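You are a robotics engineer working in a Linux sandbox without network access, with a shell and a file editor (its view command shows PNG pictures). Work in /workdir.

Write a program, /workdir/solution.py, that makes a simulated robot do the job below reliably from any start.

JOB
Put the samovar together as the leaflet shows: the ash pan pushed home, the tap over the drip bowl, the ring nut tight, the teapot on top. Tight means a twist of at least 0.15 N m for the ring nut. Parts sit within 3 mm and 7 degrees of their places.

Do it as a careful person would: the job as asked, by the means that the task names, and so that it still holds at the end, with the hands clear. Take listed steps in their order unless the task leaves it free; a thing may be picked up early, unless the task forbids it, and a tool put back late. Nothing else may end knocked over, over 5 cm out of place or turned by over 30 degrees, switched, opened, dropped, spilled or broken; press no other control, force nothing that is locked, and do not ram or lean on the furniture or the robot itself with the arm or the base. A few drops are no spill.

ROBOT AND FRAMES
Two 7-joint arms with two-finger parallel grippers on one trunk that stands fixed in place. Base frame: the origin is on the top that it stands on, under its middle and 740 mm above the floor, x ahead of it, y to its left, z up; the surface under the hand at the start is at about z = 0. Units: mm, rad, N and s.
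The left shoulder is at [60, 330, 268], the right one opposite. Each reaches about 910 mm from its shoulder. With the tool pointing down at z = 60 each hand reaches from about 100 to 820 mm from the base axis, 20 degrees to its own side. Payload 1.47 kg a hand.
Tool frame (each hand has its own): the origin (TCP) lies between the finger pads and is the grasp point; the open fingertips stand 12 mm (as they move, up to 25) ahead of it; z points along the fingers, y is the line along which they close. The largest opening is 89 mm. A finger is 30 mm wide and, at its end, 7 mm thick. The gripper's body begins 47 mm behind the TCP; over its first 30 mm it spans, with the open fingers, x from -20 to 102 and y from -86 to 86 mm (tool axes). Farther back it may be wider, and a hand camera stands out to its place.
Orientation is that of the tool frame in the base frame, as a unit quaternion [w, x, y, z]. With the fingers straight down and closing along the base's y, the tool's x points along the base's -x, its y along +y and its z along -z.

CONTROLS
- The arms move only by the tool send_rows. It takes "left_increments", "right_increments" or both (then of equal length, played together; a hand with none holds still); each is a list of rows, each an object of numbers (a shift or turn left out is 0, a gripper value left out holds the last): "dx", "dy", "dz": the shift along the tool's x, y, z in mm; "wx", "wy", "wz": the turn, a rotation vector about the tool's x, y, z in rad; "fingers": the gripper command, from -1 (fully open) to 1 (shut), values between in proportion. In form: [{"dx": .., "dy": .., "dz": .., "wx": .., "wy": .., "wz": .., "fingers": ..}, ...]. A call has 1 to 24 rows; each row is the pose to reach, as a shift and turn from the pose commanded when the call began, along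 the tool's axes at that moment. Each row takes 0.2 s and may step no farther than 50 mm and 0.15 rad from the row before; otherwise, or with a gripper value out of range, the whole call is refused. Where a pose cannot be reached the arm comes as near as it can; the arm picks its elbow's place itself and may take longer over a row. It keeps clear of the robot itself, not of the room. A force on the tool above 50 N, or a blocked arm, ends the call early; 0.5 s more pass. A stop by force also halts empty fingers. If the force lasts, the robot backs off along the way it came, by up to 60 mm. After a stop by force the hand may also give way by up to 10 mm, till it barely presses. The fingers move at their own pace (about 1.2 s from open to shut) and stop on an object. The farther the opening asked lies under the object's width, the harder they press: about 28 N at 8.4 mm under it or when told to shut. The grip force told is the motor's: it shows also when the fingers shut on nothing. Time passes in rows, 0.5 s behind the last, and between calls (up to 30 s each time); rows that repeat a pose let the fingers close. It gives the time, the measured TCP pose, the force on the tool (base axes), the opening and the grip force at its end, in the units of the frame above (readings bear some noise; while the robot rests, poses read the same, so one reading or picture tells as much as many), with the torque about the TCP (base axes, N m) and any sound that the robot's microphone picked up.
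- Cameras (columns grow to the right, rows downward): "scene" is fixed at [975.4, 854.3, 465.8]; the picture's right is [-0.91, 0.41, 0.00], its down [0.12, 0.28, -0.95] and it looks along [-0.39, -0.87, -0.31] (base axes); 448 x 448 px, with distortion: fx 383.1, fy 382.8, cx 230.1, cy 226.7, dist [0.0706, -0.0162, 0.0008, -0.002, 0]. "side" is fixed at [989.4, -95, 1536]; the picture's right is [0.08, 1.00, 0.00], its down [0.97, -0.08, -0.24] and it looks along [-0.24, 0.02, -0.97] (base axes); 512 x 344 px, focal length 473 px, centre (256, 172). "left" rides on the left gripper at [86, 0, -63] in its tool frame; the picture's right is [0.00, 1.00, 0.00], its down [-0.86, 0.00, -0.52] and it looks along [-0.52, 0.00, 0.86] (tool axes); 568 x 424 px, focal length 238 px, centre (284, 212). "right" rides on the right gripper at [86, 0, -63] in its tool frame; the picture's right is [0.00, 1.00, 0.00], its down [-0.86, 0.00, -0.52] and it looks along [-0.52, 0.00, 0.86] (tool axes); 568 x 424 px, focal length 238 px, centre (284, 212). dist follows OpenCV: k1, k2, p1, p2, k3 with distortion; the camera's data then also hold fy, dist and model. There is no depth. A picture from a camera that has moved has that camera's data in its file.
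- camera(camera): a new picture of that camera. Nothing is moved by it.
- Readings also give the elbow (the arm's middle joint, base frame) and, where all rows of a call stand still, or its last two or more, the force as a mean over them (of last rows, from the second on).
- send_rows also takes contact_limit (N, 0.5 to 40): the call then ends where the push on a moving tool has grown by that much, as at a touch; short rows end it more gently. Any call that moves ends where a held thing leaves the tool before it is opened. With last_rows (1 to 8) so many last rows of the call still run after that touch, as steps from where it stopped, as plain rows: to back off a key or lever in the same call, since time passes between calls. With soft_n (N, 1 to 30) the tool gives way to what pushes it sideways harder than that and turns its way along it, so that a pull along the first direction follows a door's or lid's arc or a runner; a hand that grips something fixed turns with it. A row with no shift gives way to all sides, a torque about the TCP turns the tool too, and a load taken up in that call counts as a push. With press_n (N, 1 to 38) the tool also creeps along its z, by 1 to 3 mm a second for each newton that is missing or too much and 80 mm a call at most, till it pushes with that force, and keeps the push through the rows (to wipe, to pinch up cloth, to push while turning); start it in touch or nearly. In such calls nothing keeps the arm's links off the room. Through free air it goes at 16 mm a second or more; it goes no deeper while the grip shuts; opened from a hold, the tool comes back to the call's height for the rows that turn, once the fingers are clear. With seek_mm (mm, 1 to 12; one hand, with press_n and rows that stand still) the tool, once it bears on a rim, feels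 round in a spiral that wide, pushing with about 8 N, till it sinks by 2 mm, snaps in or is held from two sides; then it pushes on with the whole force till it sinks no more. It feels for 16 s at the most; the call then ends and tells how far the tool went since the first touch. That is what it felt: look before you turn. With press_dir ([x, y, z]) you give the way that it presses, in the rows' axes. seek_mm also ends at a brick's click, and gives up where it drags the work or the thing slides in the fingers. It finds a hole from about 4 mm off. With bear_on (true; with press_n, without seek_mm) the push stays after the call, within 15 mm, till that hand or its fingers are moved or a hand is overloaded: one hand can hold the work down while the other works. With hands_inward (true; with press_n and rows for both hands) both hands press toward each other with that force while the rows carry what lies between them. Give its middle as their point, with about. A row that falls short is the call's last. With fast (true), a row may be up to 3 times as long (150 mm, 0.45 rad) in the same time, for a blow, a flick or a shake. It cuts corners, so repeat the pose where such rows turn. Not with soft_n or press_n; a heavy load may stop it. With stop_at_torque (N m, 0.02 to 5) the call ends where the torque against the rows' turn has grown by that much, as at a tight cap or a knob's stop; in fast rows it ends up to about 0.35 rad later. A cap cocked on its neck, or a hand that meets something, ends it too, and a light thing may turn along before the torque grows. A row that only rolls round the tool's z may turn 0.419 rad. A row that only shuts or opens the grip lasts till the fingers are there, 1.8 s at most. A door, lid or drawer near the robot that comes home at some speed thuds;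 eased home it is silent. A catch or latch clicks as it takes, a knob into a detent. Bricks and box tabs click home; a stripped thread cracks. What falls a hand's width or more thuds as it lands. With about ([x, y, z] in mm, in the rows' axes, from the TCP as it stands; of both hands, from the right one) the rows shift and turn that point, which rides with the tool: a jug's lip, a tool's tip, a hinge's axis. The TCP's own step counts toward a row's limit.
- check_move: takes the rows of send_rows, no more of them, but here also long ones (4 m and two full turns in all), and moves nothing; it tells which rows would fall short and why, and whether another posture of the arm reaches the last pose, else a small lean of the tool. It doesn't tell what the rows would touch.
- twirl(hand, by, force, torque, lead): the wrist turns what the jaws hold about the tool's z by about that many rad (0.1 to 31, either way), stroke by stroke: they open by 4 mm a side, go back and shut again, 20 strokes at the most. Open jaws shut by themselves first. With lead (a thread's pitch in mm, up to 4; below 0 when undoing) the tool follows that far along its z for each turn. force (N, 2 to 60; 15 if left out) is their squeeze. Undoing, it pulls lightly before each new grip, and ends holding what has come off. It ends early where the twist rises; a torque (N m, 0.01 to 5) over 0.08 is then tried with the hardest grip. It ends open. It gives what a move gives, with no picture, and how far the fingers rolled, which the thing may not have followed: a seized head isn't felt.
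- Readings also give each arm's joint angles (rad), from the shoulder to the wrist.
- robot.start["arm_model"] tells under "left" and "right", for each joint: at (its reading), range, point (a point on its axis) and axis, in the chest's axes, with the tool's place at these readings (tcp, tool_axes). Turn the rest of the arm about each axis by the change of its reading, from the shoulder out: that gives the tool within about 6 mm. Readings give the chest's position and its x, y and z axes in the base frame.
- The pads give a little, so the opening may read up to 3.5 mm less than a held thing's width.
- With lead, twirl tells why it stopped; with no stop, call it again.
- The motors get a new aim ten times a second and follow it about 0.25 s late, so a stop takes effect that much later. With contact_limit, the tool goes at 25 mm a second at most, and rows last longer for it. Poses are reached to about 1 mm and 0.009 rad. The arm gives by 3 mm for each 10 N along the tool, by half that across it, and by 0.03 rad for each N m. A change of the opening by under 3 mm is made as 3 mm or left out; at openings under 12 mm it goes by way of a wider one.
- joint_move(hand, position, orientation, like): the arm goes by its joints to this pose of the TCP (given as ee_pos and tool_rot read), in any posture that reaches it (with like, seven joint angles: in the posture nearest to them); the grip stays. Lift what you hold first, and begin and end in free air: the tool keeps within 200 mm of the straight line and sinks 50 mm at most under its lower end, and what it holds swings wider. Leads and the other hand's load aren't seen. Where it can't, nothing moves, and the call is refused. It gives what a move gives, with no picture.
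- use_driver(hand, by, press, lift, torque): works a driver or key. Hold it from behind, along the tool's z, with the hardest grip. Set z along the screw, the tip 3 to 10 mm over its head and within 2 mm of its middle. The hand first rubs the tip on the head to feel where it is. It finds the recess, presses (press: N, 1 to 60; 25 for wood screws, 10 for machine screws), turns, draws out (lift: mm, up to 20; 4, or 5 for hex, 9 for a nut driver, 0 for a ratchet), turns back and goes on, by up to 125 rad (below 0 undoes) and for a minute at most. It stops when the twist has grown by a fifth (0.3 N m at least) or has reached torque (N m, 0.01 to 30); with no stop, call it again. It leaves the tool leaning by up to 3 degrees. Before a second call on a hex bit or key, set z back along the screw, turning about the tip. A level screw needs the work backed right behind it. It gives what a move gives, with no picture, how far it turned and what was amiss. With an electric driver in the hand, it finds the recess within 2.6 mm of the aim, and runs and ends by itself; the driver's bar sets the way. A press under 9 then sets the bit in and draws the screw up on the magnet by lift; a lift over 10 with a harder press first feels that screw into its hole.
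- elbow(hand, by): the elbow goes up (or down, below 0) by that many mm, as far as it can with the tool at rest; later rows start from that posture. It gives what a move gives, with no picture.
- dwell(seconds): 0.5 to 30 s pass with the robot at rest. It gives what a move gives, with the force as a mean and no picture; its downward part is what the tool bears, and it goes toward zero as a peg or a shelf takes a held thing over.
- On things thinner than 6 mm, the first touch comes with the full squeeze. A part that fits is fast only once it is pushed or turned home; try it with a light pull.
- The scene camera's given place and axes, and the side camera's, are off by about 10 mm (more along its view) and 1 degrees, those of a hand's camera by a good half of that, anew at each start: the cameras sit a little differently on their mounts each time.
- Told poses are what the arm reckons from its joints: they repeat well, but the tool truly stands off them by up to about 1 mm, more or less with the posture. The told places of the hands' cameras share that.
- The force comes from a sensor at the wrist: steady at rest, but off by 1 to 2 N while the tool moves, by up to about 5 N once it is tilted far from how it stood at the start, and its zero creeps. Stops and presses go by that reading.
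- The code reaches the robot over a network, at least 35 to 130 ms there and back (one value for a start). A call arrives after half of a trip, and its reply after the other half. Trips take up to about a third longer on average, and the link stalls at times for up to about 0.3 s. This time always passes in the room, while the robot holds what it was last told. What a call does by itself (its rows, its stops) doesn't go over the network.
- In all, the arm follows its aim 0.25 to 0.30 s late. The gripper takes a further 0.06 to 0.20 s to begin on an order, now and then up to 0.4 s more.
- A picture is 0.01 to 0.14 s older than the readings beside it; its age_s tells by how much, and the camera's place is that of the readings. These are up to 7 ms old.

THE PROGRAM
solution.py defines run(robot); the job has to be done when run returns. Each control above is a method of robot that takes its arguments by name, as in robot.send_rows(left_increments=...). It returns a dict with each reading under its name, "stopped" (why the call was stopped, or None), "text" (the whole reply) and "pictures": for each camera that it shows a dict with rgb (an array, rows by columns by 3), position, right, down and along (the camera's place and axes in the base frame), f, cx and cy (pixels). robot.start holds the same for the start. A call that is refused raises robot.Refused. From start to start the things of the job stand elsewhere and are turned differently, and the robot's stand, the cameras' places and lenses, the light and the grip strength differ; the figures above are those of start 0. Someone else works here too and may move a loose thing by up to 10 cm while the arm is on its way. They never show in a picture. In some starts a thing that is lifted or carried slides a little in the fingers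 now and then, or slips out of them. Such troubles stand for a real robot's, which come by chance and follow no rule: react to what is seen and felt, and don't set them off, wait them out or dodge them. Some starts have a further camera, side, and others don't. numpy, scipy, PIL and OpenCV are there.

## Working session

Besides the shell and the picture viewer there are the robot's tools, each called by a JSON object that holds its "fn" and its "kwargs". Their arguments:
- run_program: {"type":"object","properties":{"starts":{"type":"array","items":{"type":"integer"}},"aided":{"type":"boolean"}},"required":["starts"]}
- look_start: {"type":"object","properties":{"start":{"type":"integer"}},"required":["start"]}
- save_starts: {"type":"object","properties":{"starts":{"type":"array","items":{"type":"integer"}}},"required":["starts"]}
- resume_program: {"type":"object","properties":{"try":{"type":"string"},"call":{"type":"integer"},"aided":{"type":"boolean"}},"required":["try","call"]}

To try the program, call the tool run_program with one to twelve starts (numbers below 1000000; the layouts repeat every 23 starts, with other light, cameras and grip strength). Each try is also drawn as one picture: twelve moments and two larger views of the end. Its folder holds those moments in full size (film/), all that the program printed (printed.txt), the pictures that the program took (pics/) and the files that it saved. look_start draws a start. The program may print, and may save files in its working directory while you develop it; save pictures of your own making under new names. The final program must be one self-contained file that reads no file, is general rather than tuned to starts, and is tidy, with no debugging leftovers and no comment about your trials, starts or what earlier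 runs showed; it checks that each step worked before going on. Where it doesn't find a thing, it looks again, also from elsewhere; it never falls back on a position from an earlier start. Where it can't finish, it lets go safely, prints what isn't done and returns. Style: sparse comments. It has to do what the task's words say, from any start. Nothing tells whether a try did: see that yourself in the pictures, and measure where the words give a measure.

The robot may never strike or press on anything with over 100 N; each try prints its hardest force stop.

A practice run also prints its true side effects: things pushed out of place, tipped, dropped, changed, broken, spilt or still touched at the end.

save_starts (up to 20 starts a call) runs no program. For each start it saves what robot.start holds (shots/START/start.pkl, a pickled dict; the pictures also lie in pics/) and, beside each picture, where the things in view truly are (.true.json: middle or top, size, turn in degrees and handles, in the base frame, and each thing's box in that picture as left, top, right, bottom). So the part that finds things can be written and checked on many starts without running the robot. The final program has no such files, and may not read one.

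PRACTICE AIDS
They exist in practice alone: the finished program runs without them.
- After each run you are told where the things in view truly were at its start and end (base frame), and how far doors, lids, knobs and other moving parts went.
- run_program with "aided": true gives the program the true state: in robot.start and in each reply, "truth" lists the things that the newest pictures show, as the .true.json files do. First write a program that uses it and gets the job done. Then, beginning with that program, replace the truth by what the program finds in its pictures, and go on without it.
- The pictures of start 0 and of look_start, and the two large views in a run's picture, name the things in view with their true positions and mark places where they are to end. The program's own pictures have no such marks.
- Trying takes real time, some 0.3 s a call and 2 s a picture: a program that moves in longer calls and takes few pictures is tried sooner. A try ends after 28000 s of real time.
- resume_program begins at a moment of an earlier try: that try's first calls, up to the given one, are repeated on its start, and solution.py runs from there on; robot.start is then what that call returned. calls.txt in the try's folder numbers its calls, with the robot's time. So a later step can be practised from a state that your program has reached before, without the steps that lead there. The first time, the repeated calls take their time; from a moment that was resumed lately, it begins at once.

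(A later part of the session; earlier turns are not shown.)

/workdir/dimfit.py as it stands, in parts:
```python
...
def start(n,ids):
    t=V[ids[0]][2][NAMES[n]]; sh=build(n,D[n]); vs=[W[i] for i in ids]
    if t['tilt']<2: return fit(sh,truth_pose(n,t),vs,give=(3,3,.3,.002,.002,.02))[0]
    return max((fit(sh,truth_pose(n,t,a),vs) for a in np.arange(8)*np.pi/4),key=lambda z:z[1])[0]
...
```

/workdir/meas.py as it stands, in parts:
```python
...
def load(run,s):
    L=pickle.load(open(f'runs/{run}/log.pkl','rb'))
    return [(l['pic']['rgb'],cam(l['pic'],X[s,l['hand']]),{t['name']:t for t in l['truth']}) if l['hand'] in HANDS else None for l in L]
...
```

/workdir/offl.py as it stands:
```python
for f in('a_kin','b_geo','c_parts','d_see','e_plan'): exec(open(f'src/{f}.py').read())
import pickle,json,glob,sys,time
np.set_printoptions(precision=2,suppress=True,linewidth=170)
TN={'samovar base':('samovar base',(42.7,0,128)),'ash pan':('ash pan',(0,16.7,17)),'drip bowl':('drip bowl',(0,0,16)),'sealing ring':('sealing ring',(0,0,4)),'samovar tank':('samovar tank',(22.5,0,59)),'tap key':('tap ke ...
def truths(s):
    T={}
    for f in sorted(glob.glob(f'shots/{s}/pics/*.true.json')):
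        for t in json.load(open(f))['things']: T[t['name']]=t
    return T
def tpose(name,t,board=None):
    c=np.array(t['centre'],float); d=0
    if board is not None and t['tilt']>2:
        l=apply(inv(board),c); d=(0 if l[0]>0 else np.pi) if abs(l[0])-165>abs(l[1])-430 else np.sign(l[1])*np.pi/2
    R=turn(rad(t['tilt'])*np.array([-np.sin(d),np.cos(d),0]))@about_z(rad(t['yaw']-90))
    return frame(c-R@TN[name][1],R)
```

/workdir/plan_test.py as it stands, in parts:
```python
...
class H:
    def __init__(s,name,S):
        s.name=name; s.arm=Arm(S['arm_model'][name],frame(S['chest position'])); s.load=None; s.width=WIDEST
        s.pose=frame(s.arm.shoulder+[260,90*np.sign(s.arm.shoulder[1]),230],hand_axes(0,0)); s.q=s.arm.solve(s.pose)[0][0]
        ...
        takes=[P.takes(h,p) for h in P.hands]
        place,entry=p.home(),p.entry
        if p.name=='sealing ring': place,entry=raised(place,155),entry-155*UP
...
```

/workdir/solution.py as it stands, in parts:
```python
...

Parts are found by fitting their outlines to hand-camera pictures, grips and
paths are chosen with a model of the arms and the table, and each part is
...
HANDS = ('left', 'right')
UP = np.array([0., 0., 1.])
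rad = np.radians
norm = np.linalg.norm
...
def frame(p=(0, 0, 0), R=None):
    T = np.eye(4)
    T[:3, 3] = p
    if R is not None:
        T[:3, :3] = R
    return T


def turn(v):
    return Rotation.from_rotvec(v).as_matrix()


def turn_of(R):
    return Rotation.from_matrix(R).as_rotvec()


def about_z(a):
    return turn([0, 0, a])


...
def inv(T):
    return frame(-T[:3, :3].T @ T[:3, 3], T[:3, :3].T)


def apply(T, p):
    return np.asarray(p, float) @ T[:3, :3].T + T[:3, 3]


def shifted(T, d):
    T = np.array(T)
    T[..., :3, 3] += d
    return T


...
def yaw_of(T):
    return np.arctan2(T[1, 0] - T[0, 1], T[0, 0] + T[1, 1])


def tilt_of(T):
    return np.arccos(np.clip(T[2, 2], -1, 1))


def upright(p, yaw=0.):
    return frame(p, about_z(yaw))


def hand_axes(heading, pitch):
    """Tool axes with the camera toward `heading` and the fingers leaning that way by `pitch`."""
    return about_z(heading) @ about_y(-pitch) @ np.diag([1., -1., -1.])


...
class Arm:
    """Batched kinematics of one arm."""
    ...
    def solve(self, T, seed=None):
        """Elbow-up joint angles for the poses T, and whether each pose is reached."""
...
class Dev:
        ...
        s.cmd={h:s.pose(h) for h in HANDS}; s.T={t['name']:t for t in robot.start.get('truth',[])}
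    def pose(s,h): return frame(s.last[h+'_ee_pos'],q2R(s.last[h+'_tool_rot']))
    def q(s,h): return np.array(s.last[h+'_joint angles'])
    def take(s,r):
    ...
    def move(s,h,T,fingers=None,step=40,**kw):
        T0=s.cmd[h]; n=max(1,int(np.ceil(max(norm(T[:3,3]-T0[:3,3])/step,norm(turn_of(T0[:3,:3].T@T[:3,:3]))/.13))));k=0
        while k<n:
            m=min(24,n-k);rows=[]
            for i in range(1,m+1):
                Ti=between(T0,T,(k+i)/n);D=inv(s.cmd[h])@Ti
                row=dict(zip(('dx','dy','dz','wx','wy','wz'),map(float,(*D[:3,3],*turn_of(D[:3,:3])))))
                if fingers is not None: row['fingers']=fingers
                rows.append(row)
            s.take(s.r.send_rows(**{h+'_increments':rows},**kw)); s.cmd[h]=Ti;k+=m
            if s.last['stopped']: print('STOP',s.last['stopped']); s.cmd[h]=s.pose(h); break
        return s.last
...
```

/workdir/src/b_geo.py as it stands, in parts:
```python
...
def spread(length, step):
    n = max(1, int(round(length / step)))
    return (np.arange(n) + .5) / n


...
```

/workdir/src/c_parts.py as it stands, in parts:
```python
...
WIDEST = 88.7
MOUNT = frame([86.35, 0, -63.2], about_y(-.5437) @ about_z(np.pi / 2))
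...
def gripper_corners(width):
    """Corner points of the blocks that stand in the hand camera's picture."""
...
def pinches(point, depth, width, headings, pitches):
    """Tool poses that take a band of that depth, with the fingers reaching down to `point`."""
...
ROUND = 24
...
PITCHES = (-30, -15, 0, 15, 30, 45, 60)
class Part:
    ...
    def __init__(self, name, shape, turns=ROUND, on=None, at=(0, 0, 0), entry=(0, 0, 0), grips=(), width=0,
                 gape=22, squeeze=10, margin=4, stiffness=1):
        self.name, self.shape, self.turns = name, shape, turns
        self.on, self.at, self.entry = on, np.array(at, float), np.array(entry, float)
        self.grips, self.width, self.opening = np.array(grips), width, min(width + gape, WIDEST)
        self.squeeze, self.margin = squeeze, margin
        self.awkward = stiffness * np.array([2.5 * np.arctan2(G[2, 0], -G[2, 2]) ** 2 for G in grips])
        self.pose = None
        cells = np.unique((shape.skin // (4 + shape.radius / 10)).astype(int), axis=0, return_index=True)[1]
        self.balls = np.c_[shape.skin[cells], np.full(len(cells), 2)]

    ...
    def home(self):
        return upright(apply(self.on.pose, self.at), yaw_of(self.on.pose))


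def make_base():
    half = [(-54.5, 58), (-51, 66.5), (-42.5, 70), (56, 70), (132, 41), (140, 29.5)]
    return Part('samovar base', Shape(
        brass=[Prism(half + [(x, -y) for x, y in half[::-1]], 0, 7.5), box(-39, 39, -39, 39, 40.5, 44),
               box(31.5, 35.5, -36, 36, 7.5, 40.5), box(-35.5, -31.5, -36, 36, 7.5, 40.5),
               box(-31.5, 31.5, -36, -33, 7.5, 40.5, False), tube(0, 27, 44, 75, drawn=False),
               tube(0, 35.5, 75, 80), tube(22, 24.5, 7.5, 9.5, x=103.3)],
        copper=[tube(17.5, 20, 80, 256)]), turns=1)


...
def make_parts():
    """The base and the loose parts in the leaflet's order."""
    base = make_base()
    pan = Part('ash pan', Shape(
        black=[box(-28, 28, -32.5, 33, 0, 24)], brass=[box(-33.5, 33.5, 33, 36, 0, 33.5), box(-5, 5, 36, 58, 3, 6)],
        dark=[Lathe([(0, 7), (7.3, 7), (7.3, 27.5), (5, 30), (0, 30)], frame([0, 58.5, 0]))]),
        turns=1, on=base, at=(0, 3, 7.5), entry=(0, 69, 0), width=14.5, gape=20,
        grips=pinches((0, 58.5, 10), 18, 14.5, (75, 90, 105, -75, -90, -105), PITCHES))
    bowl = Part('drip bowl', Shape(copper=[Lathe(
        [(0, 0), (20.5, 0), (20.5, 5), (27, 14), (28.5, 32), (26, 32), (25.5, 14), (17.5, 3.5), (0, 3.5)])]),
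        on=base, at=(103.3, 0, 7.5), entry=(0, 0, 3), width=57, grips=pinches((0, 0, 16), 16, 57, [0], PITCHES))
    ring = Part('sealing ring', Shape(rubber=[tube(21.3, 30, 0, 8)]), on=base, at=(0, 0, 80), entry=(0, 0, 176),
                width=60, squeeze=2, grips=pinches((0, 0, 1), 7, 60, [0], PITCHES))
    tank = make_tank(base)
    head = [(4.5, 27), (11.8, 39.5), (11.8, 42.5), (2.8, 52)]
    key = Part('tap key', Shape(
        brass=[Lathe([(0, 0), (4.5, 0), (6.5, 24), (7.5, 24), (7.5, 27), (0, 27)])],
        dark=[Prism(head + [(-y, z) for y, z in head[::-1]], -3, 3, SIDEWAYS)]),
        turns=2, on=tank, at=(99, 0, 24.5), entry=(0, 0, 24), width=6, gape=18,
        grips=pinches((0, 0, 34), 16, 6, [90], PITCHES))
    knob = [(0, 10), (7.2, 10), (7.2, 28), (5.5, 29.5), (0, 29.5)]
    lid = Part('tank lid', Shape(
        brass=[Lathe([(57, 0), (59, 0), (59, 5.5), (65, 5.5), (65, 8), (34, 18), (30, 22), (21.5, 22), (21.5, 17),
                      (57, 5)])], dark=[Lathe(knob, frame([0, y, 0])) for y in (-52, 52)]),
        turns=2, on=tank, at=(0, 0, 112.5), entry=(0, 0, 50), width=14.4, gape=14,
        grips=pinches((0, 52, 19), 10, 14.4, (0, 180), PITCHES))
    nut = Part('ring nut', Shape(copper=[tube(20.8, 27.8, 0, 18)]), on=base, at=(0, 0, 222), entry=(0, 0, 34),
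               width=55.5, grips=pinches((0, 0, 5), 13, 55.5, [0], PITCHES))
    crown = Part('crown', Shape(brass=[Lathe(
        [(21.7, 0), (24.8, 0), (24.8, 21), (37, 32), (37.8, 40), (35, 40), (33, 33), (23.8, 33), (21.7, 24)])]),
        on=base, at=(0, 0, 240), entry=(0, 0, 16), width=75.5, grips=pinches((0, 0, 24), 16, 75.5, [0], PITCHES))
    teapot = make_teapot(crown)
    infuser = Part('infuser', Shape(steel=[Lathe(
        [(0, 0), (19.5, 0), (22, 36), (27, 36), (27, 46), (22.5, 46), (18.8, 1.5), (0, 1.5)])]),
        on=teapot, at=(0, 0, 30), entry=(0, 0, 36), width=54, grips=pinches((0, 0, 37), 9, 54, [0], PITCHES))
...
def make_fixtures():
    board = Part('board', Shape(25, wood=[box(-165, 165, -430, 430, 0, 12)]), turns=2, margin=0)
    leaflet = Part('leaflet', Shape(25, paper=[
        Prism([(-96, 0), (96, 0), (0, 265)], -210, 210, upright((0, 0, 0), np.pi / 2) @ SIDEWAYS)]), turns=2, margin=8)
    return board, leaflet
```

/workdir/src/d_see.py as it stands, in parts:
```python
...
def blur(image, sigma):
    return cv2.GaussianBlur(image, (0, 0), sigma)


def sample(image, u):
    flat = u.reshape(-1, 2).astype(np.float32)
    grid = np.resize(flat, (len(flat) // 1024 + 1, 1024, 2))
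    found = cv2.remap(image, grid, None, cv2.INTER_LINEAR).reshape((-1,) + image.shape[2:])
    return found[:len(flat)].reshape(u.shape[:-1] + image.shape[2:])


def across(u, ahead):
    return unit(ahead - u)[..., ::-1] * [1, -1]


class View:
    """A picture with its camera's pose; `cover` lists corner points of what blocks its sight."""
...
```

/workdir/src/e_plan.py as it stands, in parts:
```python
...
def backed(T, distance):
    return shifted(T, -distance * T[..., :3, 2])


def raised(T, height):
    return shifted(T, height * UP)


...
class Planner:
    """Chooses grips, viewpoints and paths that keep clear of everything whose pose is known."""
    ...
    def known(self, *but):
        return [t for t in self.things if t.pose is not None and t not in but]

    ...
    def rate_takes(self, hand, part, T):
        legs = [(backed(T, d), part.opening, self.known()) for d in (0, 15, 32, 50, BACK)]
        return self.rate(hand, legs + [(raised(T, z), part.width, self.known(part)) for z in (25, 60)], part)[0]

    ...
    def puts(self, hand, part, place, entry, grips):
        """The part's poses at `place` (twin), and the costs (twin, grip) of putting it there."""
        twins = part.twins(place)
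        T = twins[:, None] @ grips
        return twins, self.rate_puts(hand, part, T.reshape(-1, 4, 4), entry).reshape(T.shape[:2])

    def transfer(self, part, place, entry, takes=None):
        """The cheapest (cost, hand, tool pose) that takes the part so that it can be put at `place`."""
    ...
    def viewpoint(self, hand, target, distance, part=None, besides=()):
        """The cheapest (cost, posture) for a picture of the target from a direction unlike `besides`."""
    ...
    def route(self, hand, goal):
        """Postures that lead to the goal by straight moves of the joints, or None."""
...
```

```bash
cd /workdir && cat > src/f_hand.py <<'E'


# ---------------------------------------------------------------- hands

class Setback(Exception):
    """A step didn't work out."""


# edges of one open finger in the tool frame: from, to, samples, dark side
FINGER_EDGES = [((-13.3, -44.35, 3.9), (-13.3, -44.35, -23.2), 14, 1),
                ((3.1, -44.35, 9.85), (-12.8, -44.35, 9.85), 8, 1),
                ((16.23, -48.8, 9.68), (16.23, -47.2, 9.68), 3, 1),
                ((17.22, -50.89, 8.75), (17.22, -51.1, -4.9), 5, -1),
                ((9.63, -57.62, -9.65), (9.52, -57.81, -26.05), 9, -1),
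                ((9.61, -63.87, -35.18), (10.31, -73.06, -45.17), 10, -1)]


def camera_mount(pictures):
    """The hand camera's true pose on the gripper, from pictures of the open fingers."""
    edges = [(np.add(a, t * np.subtract(b, a)) * [1, m, 1], np.subtract(b, a) * [1, m, 1] / 100, dark * m)
             for a, b, count, dark in FINGER_EDGES for m in (1, -1) for t in spread(count, 1)]
    p, tangent, dark = map(np.array, zip(*edges))
    focal, middle = pictures[0]['f'], np.array([pictures[0]['cx'], pictures[0]['cy']]) - .5
    greys = [blur(picture['rgb'].astype(np.float32).mean(2), .6) for picture in pictures]
    shade = blur(np.median(greys, 0), 1.5)

    def mount(x):
        return MOUNT @ frame(x[:3], turn(x[3:6] / 100))

    def project(x, points):
        c = apply(inv(mount(x)), points)
        return c[:, :2] / c[:, 2:] * focal + middle

    def outward(x):
        u = project(x, p)
        return u, across(u, project(x, p + tangent)) * dark[:, None]

    def stands_out(x):
        u, n = outward(x)
        inner, outer = sample(shade, u - 3 * n), sample(shade, u + 3 * n)
        return np.mean((outer - inner) / (outer + inner + 10) * (outer > 0))

    x = max(np.random.default_rng(0).normal(size=(2000, 7)) * [4.5, 4.5, 5.5, .3, .3, .3, 0], key=stands_out)
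    for reach in (10, 6, 4, 2.5, 2):
        u, n = outward(x)
        offset, i, seen = np.arange(-reach - 1, reach + 1.1, .5), np.arange(len(u)), []
        for grey in greys:
            profile = sample(grey, u[:, None] + offset[:, None] * n[:, None])
            rise = profile[:, 2:] - profile[:, :-2]
            k = (rise * np.exp(-(profile[:, :-2] - 90).clip(0) / 30))[:, 1:-1].argmax(1) + 1
            k = (k + (rise[i, k + 1] > rise[i, k])).clip(1, rise.shape[1] - 2)
            a, b, c = rise[i, k - 1], rise[i, k], rise[i, k + 1]
            peak = offset[k + 1] + .25 * ((c - a) / np.maximum(2 * b - a - c, 1e-3)).clip(-2, 2)
            sure = (b > 8) & (b >= a) & (b >= c) & (u[:, 1] < len(grey) - 4)
            seen.append((p[sure], (u + n * peak[:, None])[sure], n[sure]))
        points, pixels, normals = map(np.concatenate, zip(*seen))
        x = least_squares(lambda x: np.r_[((project(x, points) - pixels) * normals).sum(1) + x[6],
                                          x * [.05, .05, .05, .5, .5, .5, 3]],
                          x, loss='soft_l1' if reach > 3 else 'cauchy', f_scale=reach / 8).x
    return mount(x)


class Hand:
    """One arm with its gripper and camera. `load` is the part it holds, `held` that part's pose in the tool."""

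    def __init__(self, robot, name):
        self.robot, self.name = robot, name
        chest = frame(robot.start['chest position'], np.transpose(robot.start['chest axes']))
        self.arm = Arm(robot.start['arm_model'][name], chest)
        self.mount, self.load, self.held = MOUNT, None, None
        self.read(robot.start)
        self.aim = self.pose[:3, :3]

    def read(self, reply):
        w, x, y, z = reply[self.name + '_tool_rot']
        self.pose = frame(reply[self.name + '_ee_pos'], Rotation.from_quat([x, y, z, w]).as_matrix())
        self.q, self.force = np.array(reply[self.name + '_joint angles']), np.array(reply[self.name + '_force'])
        self.width = min(max(reply[self.name + '_width'], 0), WIDEST)
        return reply

    def rows(self, rows, **options):
        return self.read(self.robot.send_rows(**{self.name + '_increments': rows}, **options))

    def move(self, T, pace=20, **options):
        """Go straight to the pose; tells whether it got there unstopped."""
        shift = self.aim.T @ (T[:3, 3] - self.pose[:3, 3])
        twist = self.aim.T @ turn_of(T[:3, :3] @ self.pose[:3, :3].T)
        count = int(min(max(norm(shift) / pace, norm(twist) / .08), 22)) + 1
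        keys = 'dx', 'dy', 'dz', 'wx', 'wy', 'wz'
        rows = [dict(zip(keys, (np.r_[shift, twist] * (k + 1) / count).tolist())) for k in range(count)]
        stopped = self.rows(rows + rows[-1:], **options)['stopped']
        self.aim = self.aim @ turn(twist)
        if norm(turn_of(self.aim.T @ self.pose[:3, :3])) > .03:
            self.aim = self.pose[:3, :3]
        return not stopped

    def jump(self, q):
        T = self.arm.pose(q)[0]
        x, y, z, w = Rotation.from_matrix(T[:3, :3]).as_quat().tolist()
        reply = self.read(self.robot.joint_move(hand=self.name, position=T[:3, 3].tolist(),
                                                orientation=[w, x, y, z], like=q.tolist()))
        self.aim = self.pose[:3, :3] if reply['stopped'] else T[:3, :3]
        return not reply['stopped']

    def grip(self, width):
        self.rows([{'fingers': float(np.clip(1 - 2 * width / WIDEST, -1, 1))}] * 2)

    def picture(self):
        """A picture and the tool's pose with it."""
        picture = self.robot.camera(camera=self.name)['pictures'][self.name]
        u, _, v = np.linalg.svd(np.transpose([picture['right'], picture['down'], picture['along']]))
        self.pose = frame(picture['position'], u @ v) @ inv(MOUNT)
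        return picture, self.pose

    def view(self, picture, pose):
        return View(picture, pose @ self.mount, [apply(pose, c) for c in gripper_corners(self.width)])

    def look(self):
        return self.view(*self.picture())
E
cat > src/h_job.py <<'E'


# ---------------------------------------------------------------- the job

FREE = 10, 10, 10, .3, .3, .3
LEVEL = 5, 5, .7, .003, .003, .1
GOOD = .3


class Job:
    def __init__(self, robot):
        self.robot = robot
        self.hands = [Hand(robot, name) for name in HANDS]
        self.base, self.parts = make_parts()
        self.board, self.leaflet = make_fixtures()
        self.plan = Planner(self.hands, [self.board, self.leaflet, self.base] + self.parts)

    # moving

    def go(self, hand, q):
        path = self.plan.route(hand, q)
        if path is None:
            raise Setback('no clear way for the arm')
        for stop in path:
            if not hand.jump(stop):
                raise Setback('the arm was stopped on its way')

    def go_to(self, hand, T):
        q, ok = hand.arm.solve(T)
        if not ok[0]:
            raise Setback('out of reach')
        self.go(hand, q[0])

    def rest(self, hand):
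        return frame(hand.arm.shoulder + [250, np.copysign(130, hand.arm.shoulder[1]), 250], hand_axes(0, 0))

    def park(self, hand):
        if norm(hand.pose[:3, 3] - self.rest(hand)[:3, 3]) > 20:
            self.go_to(hand, self.rest(hand))

    def use(self, hand):
        self.park(self.hands[hand is self.hands[0]])
        return hand

    def imagine_parked(self, choose):
        """Run a planning function as if both arms were parked."""
        actual = [(hand.q, hand.pose) for hand in self.hands]
        for hand in self.hands:
            hand.pose = self.rest(hand)
            hand.q = hand.arm.solve(hand.pose)[0][0]
        try:
            return choose()
        finally:
            for hand, state in zip(self.hands, actual):
                hand.q, hand.pose = state

    # seeing

    def others(self, part):
        return [(t.shape, t.pose) for t in self.plan.known(part, self.board)]

    def refit(self, part, views, give=FREE, start=None, **options):
        return fit(part.shape, part.pose if start is None else start, views, self.others(part), give, **options)

    def views_of(self, part, hand, count=2):
        views = []
        target = apply(part.pose, part.sight)
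        for _ in range(count):
            for distance in 130 + 1.3 * part.shape.radius + np.array([0, 60, 130]):
                cost, q = self.plan.viewpoint(hand, target, distance, part, [v.eye for v in views])
                if cost < 8:
                    break
            if np.isfinite(cost):
                self.go(hand, q)
                views.append(hand.look())
        return views

    def settle(self, part, views):
        """Fit a loose part, and stand it level where it nearly is."""
        T, match = self.refit(part, views)
        floor = 12 * (T[2, 3] > 6)
        if tilt_of(T) < .07 and abs(T[2, 3] - floor) < 3:
            T, match = self.refit(part, views, LEVEL, upright([*T[:2, 3], floor], yaw_of(T)), blurs=(1.3, .8))
        return T, match

    def inspect(self, part, hand):
        views = self.views_of(part, hand)
        T, match = self.settle(part, views)
        if match < GOOD:
            raise Setback(f'the {part.name} is not where it was')
        part.pose = T
        return views

    # taking

    def take(self, part, hand, T, views):
        G = inv(part.pose) @ T
        self.go_to(hand, backed(T, BACK))
        hand.grip(part.opening)
        pose, match = self.settle(part, views + [hand.look()])
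        if match < GOOD or norm(pose[:3, 3] - part.pose[:3, 3]) > 4:
            raise Setback(f'the {part.name} has moved')
        part.pose = pose
        T = pose @ G
        if not (hand.move(backed(T, 35), contact_limit=8) and hand.move(T, 5, contact_limit=6)):
            hand.move(backed(T, BACK))
            raise Setback(f'the fingers met something at the {part.name}')
        hand.grip(part.width - part.squeeze)
        if abs(hand.width - part.width + 1.5) > 4:
            hand.grip(part.opening)
            hand.move(backed(T, BACK))
            raise Setback(f'the grip missed the {part.name}')
        hand.load, hand.held = part, inv(hand.pose) @ pose
        hand.held[1, 3] -= (hand.held @ G)[1, 3]
        hand.move(raised(hand.pose, 15), 5)
        hand.move(raised(hand.pose, 45), 12)
        self.check_load(hand, hand.look())

    def check_load(self, hand, view):
        part = hand.load
        T, match = self.refit(part, [view], (2, 2, 2, .08, .08, .08), hand.pose @ hand.held, blurs=(5, 3, 2, 1.3, .8))
        if match < GOOD:
            raise Setback(f'the {part.name} slipped')
        hand.held, part.pose = inv(hand.pose) @ T, T

    # putting

    def put(self, hand):
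        part, parent = hand.load, hand.load.on
        twins, cost = self.plan.puts(hand, part, *part.lead_in(), inv(hand.held)[None])
        if not np.isfinite(cost.min()):
            raise Setback(f'the {part.name} cannot be put with this grip')
        twin = cost.argmin()

        def tool(t, height=0):
            place, entry = part.lead_in()
            return raised(shifted(part.twins(place)[twin], t * entry), height) @ inv(hand.held)

        self.go_to(hand, tool(1, HOVER))
        for height in (HOVER, 8):
            hand.move(tool(1, height), 8)
            view = hand.look()
            self.check_load(hand, view)
            T, match = self.refit(parent, [view], (3, 3, .3, .002, .002, .02), blurs=(2, 1.3, .8))
            if match > GOOD:
                parent.pose = T
        if part.entry[2] == 0:
            hand.move(tool(1, 1.5), 4, contact_limit=5)
            hand.move(tool(-.03, 1.5), 5, contact_limit=6)
        else:
            hand.move(tool(1, 2), 5, contact_limit=5)
            hand.move(tool(0, 0 if part.drop else -3), 10, contact_limit=6)
        self.let_go(hand)

    def let_go(self, hand):
        part = hand.load
        part.pose = hand.pose @ hand.held
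        hand.grip(part.width + 10)
        hand.load = None
        hand.move(backed(hand.pose, 25), 8)
        hand.move(backed(hand.pose, BACK - 25))

    def tighten(self, nut, hand):
        T = np.array([nut.pose @ G for G in pinches((0, 0, 6), 12, nut.width, range(0, 360, 30), [0])])
        cost = self.plan.rate_takes(hand, nut, T)
        T = T[cost.argmin()]
        self.go_to(hand, backed(T, BACK))
        hand.grip(nut.width + 10)
        hand.move(T, 8, contact_limit=6)
        for _ in range(4):
            reply = hand.read(self.robot.twirl(hand=hand.name, by=25, force=20, torque=.25, lead=3))
            hand.aim = hand.pose[:3, :3]
            if 'tight' in reply['text'] or reply['stopped']:
                break
        hand.move(backed(hand.pose, BACK))

    def mount(self, part):
        _, hand, T = self.imagine_parked(lambda: self.plan.transfer(part, *part.lead_in()))
        if hand is None:
            raise Setback(f'no grip for the {part.name}')
        views = self.inspect(part, self.use(hand))
        _, other, T = self.imagine_parked(lambda: self.plan.transfer(part, *part.lead_in()))
        self.take(part, self.use(other), T, views)
        self.put(other)
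        part.margin = 1
        if part.drop:
            part.pose = part.twins(part.home())[0]
        part.pose, match = self.refit(part, self.views_of(part, other))
        if part.name == 'ring nut':
            self.tighten(part, other)
            part.pose, match = self.refit(part, self.views_of(part, other), start=part.home())
E
python3 - <<'E'
s=open('/workdir/src/c_parts.py').read()
s=s.replace("gape=22, squeeze=10, margin=4, stiffness=1):","gape=22, squeeze=10, margin=4, stiffness=1, drop=0, sight=None):")
s=s.replace("        self.squeeze, self.margin = squeeze, margin\n","        self.squeeze, self.margin, self.drop = squeeze, margin, drop\n        self.sight = shape.centre if sight is None else sight\n")
s=s.replace('''yaw_of(self.on.pose))
''','''yaw_of(self.on.pose))

    def lead_in(self):
        """Where the hand lets go of it, and the way from there back to where it is free."""
        home = self.home()
        return raised(home, self.drop), home[:3, :3] @ self.entry - self.drop * UP
''')
s=s.replace("256)]), turns=1)","256)]), turns=1, margin=1, sight=(30, 0, 90))")
s=s.replace("grips=pinches((0, 58.5, 10), 18, 14.5, (75, 90, 105, -75, -90, -105), PITCHES))","grips=pinches((0, 66, 10), 18, 14.5, (90, -90), (-22, -15, -9, -4, 4, 9, 15, 30))\n        + pinches((0, 58.5, 10), 18, 14.5, (75, 90, 105, -75, -90, -105), PITCHES))")
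s=s.replace("width=60, squeeze=2,","width=60, squeeze=2, drop=150,")
s=s.replace("width=6, gape=18,\n        grips=pinches((0, 0, 34), 16, 6, [90], PITCHES))","width=6, gape=18, drop=6,\n        grips=pinches((0, 0, 39), 11, 6, [90], PITCHES))")
open('/workdir/src/c_parts.py','w').write(s)
E
cat > devtail.py <<'E'


# ---- development only
import pickle,time,functools,traceback
np.set_printoptions(precision=1,suppress=True,linewidth=200)
TN={'samovar base':('samovar base',(42.7,0,128)),'ash pan':('ash pan',(0,16.7,17)),'drip bowl':('drip bowl',(0,0,16)),'sealing ring':('sealing ring',(0,0,4)),'samovar tank':('samovar tank',(22.5,0,59)),'tap key':('tap key',(0,0,26)),'tank lid':('tank lid',(0,0,15)),'ring nut':('ring nut',(0,0,9)),'crown':('samovar crown',(0,0,20)),'teapot':('small teapot',(0,0,33)),'infuser':('tea infuser',(0,0,23)),'teapot lid':('teapot lid',(0,0,21.5)),'leaflet':('samovar leaflet',(0,0,132.5))}
LOGF=open('log.txt','w'); TRUTH={}; FRESH={}; ST=dict(t=0,n=0,pic=0,job=None); T0=time.time()
def log(*a): print(f"{ST['t']:.0f}s#{ST['n']}",*a,file=LOGF,flush=True)
def tpose(name,t,board=None):
    c=np.array(t['centre'],float); d=0
    if board is not None and t['tilt']>2:
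        l=apply(inv(board),c); d=(0 if l[0]>0 else np.pi) if abs(l[0])-165>abs(l[1])-430 else np.sign(l[1])*np.pi/2
    R=turn(rad(t['tilt'])*np.array([-np.sin(d),np.cos(d),0]))@about_z(rad(t['yaw']-90))
    return frame(c-R@TN[name][1],R)
class Proxy:
    def __init__(s,r):
        s.r=r; s.start=r.start; s.Refused=r.Refused
        for t in r.start.get('truth') or []: TRUTH[t['name']]=t
    def __getattr__(s,k):
        def f(**kw):
            ST['n']+=1
            try: r=getattr(s.r,k)(**kw)
            except s.Refused as e: log('  REFUSED',k,e); raise
            ST['t']=r.get('time_s',ST['t'])
            if k=='camera':
                FRESH.clear()
                for t in r.get('truth') or []: TRUTH[t['name']]=FRESH[t['name']]=t
                return r
            h=kw.get('hand') or ('left' if 'left_increments' in kw else 'right'); rows=kw.get(h+'_increments')
            if h+'_ee_pos' in r:
                d=np.array([rows[-1].get(a,0) for a in('dx','dy','dz')]) if rows else ''
                x=' qerr %.2f'%abs(np.array(r[h+'_joint angles'])-kw['like']).max() if 'like' in kw else ''
                log('  ',h[0],k[:5],d,{a:b for a,b in kw.items() if a not in('hand','position','orientation','like',h+'_increments')} or '','at',np.array(r[h+'_ee_pos']),'F',np.array(r[h+'_force']),'w',r[h+'_width'],r[h+'_grasp_force'],x,r['stopped'] or '',*[l for l in r['text'].split('\n') if 'sound' in l.lower() or 'heard' in l.lower()])
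            if k in('twirl',) or 'seek_mm' in kw: log('    TEXT',r['text'][:700].replace('\n',' | '))
            return r
        return f
_view=Hand.view
def view(s,picture,pose):
    v=_view(s,picture,pose); v.id=ST['pic']; ST['pic']+=1; j=ST['job']
    pickle.dump(dict(picture={k:picture[k] for k in('f','cx','cy')},png=cv2.imencode('.png',picture['rgb'])[1],pose=pose,mount=s.mount,width=s.width,hand=s.name,truth=dict(FRESH),call=ST['n'],poses={t.name:t.pose for t in j.plan.things},load=s.load and s.load.name,held=s.held),open(f'view{v.id}.pkl','wb'))
    return v
Hand.view=view
def versus(part,T):
    t=TRUTH.get(TN.get(part.name,[0])[0])
    if not t: return ''
    e=(np.degrees(yaw_of(T))+90-t['yaw']+180/part.turns)%(360/part.turns)-180/part.turns
    return f"err {apply(T,TN[part.name][1])-t['centre']} tilt {np.degrees(tilt_of(T)):.1f}/{t['tilt']}"+(f" yaw {e:.1f}" if part.turns<ROUND else '')+('' if t['name'] in FRESH else ' (old)')
_refit=Job.refit
def refit(s,part,views,*a,**k):
    T,m=_refit(s,part,views,*a,**k); log('   fit',part.name,[v.id for v in views],f'm={m:.2f}',T[:3,3],versus(part,T)); return T,m
Job.refit=refit
def traced(cls,name):
    f=getattr(cls,name)
    def g(s,*a,**k):
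        log(name,*[x.name for x in a if hasattr(x,'name')],f'(real {time.time()-T0:.0f} cpu {time.process_time():.0f})')
        try: return f(s,*a,**k)
        except Setback as e:
            if not hasattr(e,'told'): e.told=1; log('SETBACK',name,e)
            raise
    setattr(cls,name,g)
for n in 'mount take put tighten inspect survey relay search recover'.split():
    if hasattr(Job,n): traced(Job,n)
_init=Job.__init__
def init(s,robot): _init(s,robot); ST['job']=s
Job.__init__=init
def report(job):
    b=TRUTH.get('samovar base')
    for p in job.parts if b else []:
        t=TRUTH.get(TN[p.name][0])
        if t: log('REL',p.name,apply(inv(tpose('samovar base',b)),tpose(p.name,t)[:3,3]),'yaw',t['yaw']-b['yaw'],'tilt',t['tilt'])
E
cat > t1.py <<'E'
def run(robot):
    robot=Proxy(robot); job=Job(robot)
    d=TRUTH['turkish delight box']['centre']; job.board.pose=frame([d[0]+294,d[1]-285,0])
    for p in [job.base,job.leaflet]+job.parts: p.pose=tpose(p.name,TRUTH[TN[p.name][0]],job.board.pose)
    for h in job.hands:
        pics=[robot.start['pictures'][h.name]]
        job.park(h); pics.append(h.picture()[0]); h.mount=camera_mount(pics); log('mount',(inv(MOUNT)@h.mount)[:3,3])
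    for p in job.parts:
        try: job.mount(p)
        except Setback as e:
            print(p.name,e)
            for h in job.hands:
                if h.load: job.let_go(h)
        except Exception: log(traceback.format_exc()); print(traceback.format_exc()[-400:]); break
    for h in job.hands: job.park(h)
    report(job)
E
cat > mk.sh <<'E'
#!/bin/bash
cd /workdir; cat src/[a-z]_*.py "$@" > solution.py; python3 -m py_compile solution.py
E
./mk.sh devtail.py t1.py; sed -i 's/place,entry=p.home(),p.entry/place,entry=p.lead_in()/; /sealing ring/d' plan_test.py; export OMP_NUM_THREADS=1 OPENBLAS_NUM_THREADS=1; python3 plan_test.py 0 3 4 13 22
```

```text
0 sh pan:l-9/1 p bowl:l15/1 g ring:r30/1 r tank:r45/3 ap key:r0/1 nk lid:l-15/2 ng nut:r30/1 crown:r0/0 teapot:r-15/0 nfuser:l15/1 ot lid:r15/1 3
3 sh pan:l-4/1 p bowl:r-30/1 g ring:r0/1 r tank:r45/3 ap key:r-15/2 nk lid:l-15/2 ng nut:r0/1 crown:r0/0 teapot:r0/0 nfuser:r30/1 ot lid:l45/2 4
4 sh pan:l-4/1 p bowl:r-15/0 g ring:r0/1 r tank:r45/3 ap key:l15/1 nk lid:r15/2 ng nut:r0/1 crown:r0/0 teapot:r0/0 nfuser:l15/1 ot lid:l15/0 4
13 sh pan:r-9/1 p bowl:r-15/1 g ring:r0/1 r tank:r45/3 ap key:r0/1 nk lid:r-15/2 ng nut:r0/1 crown:r0/0 teapot:r0/0 nfuser:r15/1 ot lid:l30/1 4
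22 sh pan:r-15/1 p bowl:l-30/2 g ring:r0/1 r tank:r45/3 ap key:r0/1 nk lid:r-15/2 ng nut:r0/1 crown:r0/0 teapot:r0/0 nfuser:r15/1 ot lid:l45/2 4
```

```bash
cd /workdir && ls src runs && wc -l solution.py && tail -20 solution.py
```

```text
runs:
003_start0
004_start17
005_start0
005_start12
005_start21
005_start7

src:
a_kin.py
b_geo.py
c_parts.py
d_see.py
e_plan.py
f_hand.py
h_job.py
1183 solution.py
    b=TRUTH.get('samovar base')
    for p in job.parts if b else []:
        t=TRUTH.get(TN[p.name][0])
        if t: log('REL',p.name,apply(inv(tpose('samovar base',b)),tpose(p.name,t)[:3,3]),'yaw',t['yaw']-b['yaw'],'tilt',t['tilt'])
def run(robot):
    robot=Proxy(robot); job=Job(robot)
    d=TRUTH['turkish delight box']['centre']; job.board.pose=frame([d[0]+294,d[1]-285,0])
    for p in [job.base,job.leaflet]+job.parts: p.pose=tpose(p.name,TRUTH[TN[p.name][0]],job.board.pose)
    for h in job.hands:
        pics=[robot.start['pictures'][h.name]]
        job.park(h); pics.append(h.picture()[0]); h.mount=camera_mount(pics); log('mount',(inv(MOUNT)@h.mount)[:3,3])
    for p in job.parts:
        try: job.mount(p)
        except Setback as e:
            print(p.name,e)
            for h in job.hands:
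                if h.load: job.let_go(h)
        except Exception: log(traceback.format_exc()); print(traceback.format_exc()[-400:]); break
    for h in job.hands: job.park(h)
    report(job)
```

{"fn": "run_program", "kwargs": {"starts": [4,13], "aided": true}}

```text
start 4: the program ran to its end; ended at 364 s after 250 calls; force stops 0; side effects: none; picture: runs/006_start4/film.png
truly, at the start (base frame, mm): samovar base middle [542.0, -75.0, 140.0], turned 90.0 degrees; ash pan middle [535.0, 139.0, 29.0], turned -89.0 degrees; drip bowl middle [376.0, -15.0, 28.0], turned 86.0 degrees; sealing ring middle [681.0, -307.0, 16.0], turned 29.0 degrees; samovar tank middle [463.0, -290.0, 71.0], turned 90.0 degrees; tap key middle [688.0, -36.0, 38.0], turned -59.0 degrees; tank lid middle [416.0, 309.0, 27.0], turned -33.0 degrees; samovar crown middle [459.0, -503.0, 32.0], turned 62.0 degrees; small teapot middle [430.0, 111.0, 45.0], turned 90.0 degrees; tea infuser middle [602.0, 312.0, 35.0], turned 163.0 degrees; teapot lid middle [686.0, 176.0, 34.0], turned 117.0 degrees; ring nut middle [647.0, -423.0, 21.0], turned 168.0 degrees; samovar leaflet middle [235.0, -323.0, 133.0], turned 87.0 degrees; turkish delight box middle [236.0, 210.0, 11.0], turned -174.0 degrees; dried mint box middle [230.0, 310.0, 9.0], turned 175.0 degrees; samovar board middle [530.0, -75.0, 14.0], turned 90.0 degrees
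truly, at the end (base frame, mm): samovar base middle [543.0, -75.0, 140.0], turned 90.0 degrees; ash pan middle [500.0, -55.0, 37.0], turned 90.0 degrees; drip bowl middle [606.0, -75.0, 36.0], turned 78.0 degrees; sealing ring middle [500.0, -75.0, 96.0], turned 58.0 degrees; samovar tank middle [496.0, -252.0, 71.0], turned 91.0 degrees; tap key middle [688.0, -36.0, 38.0], turned -59.0 degrees; tank lid middle [384.0, -399.0, 22.0], turned -47.0 degrees; samovar crown middle [500.0, -75.0, 120.0], turned 106.0 degrees; small teapot middle [431.0, 112.0, 45.0], turned 90.0 degrees; tea infuser middle [432.0, 111.0, 65.0], turned 135.0 degrees; teapot lid middle [433.0, 110.0, 104.0], turned 109.0 degrees; ring nut middle [647.0, -423.0, 21.0], turned 168.0 degrees
samovar tank the samovar tank slipped
tap key no grip for the tap key
ring nut the arm was stopped on its way
teapot the grip missed the teapot

start 13: the program ran to its end; ended at 219 s after 151 calls; force stops 0; side effects: sv lid is still touched; picture: runs/006_start13/film.png
truly, at the start (base frame, mm): samovar base middle [593.0, -175.0, 140.0], turned 90.0 degrees; ash pan middle [595.0, -13.0, 29.0], turned 90.0 degrees; drip bowl middle [742.0, -196.0, 28.0], turned 88.0 degrees; sealing ring middle [723.0, -309.0, 16.0], turned 21.0 degrees; samovar tank middle [513.0, -390.0, 71.0], turned 90.0 degrees; tap key middle [632.0, -393.0, 38.0], turned -118.0 degrees; tank lid middle [465.0, 177.0, 27.0], turned 81.0 degrees; samovar crown middle [499.0, -604.0, 32.0], turned -19.0 degrees; small teapot middle [422.0, -92.0, 45.0], turned 102.0 degrees; tea infuser middle [655.0, 99.0, 35.0], turned 94.0 degrees; teapot lid middle [692.0, 215.0, 34.0], turned 178.0 degrees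; ring nut middle [694.0, -534.0, 21.0], turned 152.0 degrees; samovar leaflet middle [266.0, -423.0, 133.0], turned 96.0 degrees; turkish delight box middle [286.0, 110.0, 11.0], turned -174.0 degrees; dried mint box middle [280.0, 210.0, 9.0], turned 175.0 degrees; fruit leather pack middle [155.0, 130.0, 9.0], turned 172.0 degrees
truly, at the end (base frame, mm): samovar base middle [593.0, -175.0, 140.0], turned 90.0 degrees; ash pan middle [551.0, -155.0, 37.0], turned 90.0 degrees; drip bowl middle [655.0, -174.0, 36.0], turned 141.0 degrees; sealing ring middle [551.0, -174.0, 96.0], turned 53.0 degrees; samovar tank middle [510.0, -391.0, 71.0], turned 92.0 degrees; tap key middle [600.0, -416.0, 33.0], turned 96.0 degrees; tank lid middle [318.0, -407.0, 487.0], turned 90.0 degrees; samovar crown middle [499.0, -604.0, 32.0], turned -19.0 degrees; small teapot middle [422.0, -92.0, 45.0], turned 102.0 degrees; tea infuser middle [655.0, 99.0, 35.0], turned 94.0 degrees; teapot lid middle [692.0, 215.0, 34.0], turned 178.0 degrees; ring nut middle [694.0, -534.0, 21.0], turned 152.0 degrees; samovar leaflet middle [266.0, -423.0, 133.0], turned 96.0 degrees
samovar tank the grip missed the samovar tank
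                ^^^^^^^^^^^^^^^^^^^^^^^^^^^^^^^^^^^^^^^^^^
  File "solution.py", line 1119, in f
    try: r=getattr(s.r,k)(**kw)
           ~~~~~~~~~~~~~~^^^^^^
           ~~~~~~~~~~~~^^
Refused: it found no way there; nothing moved
```

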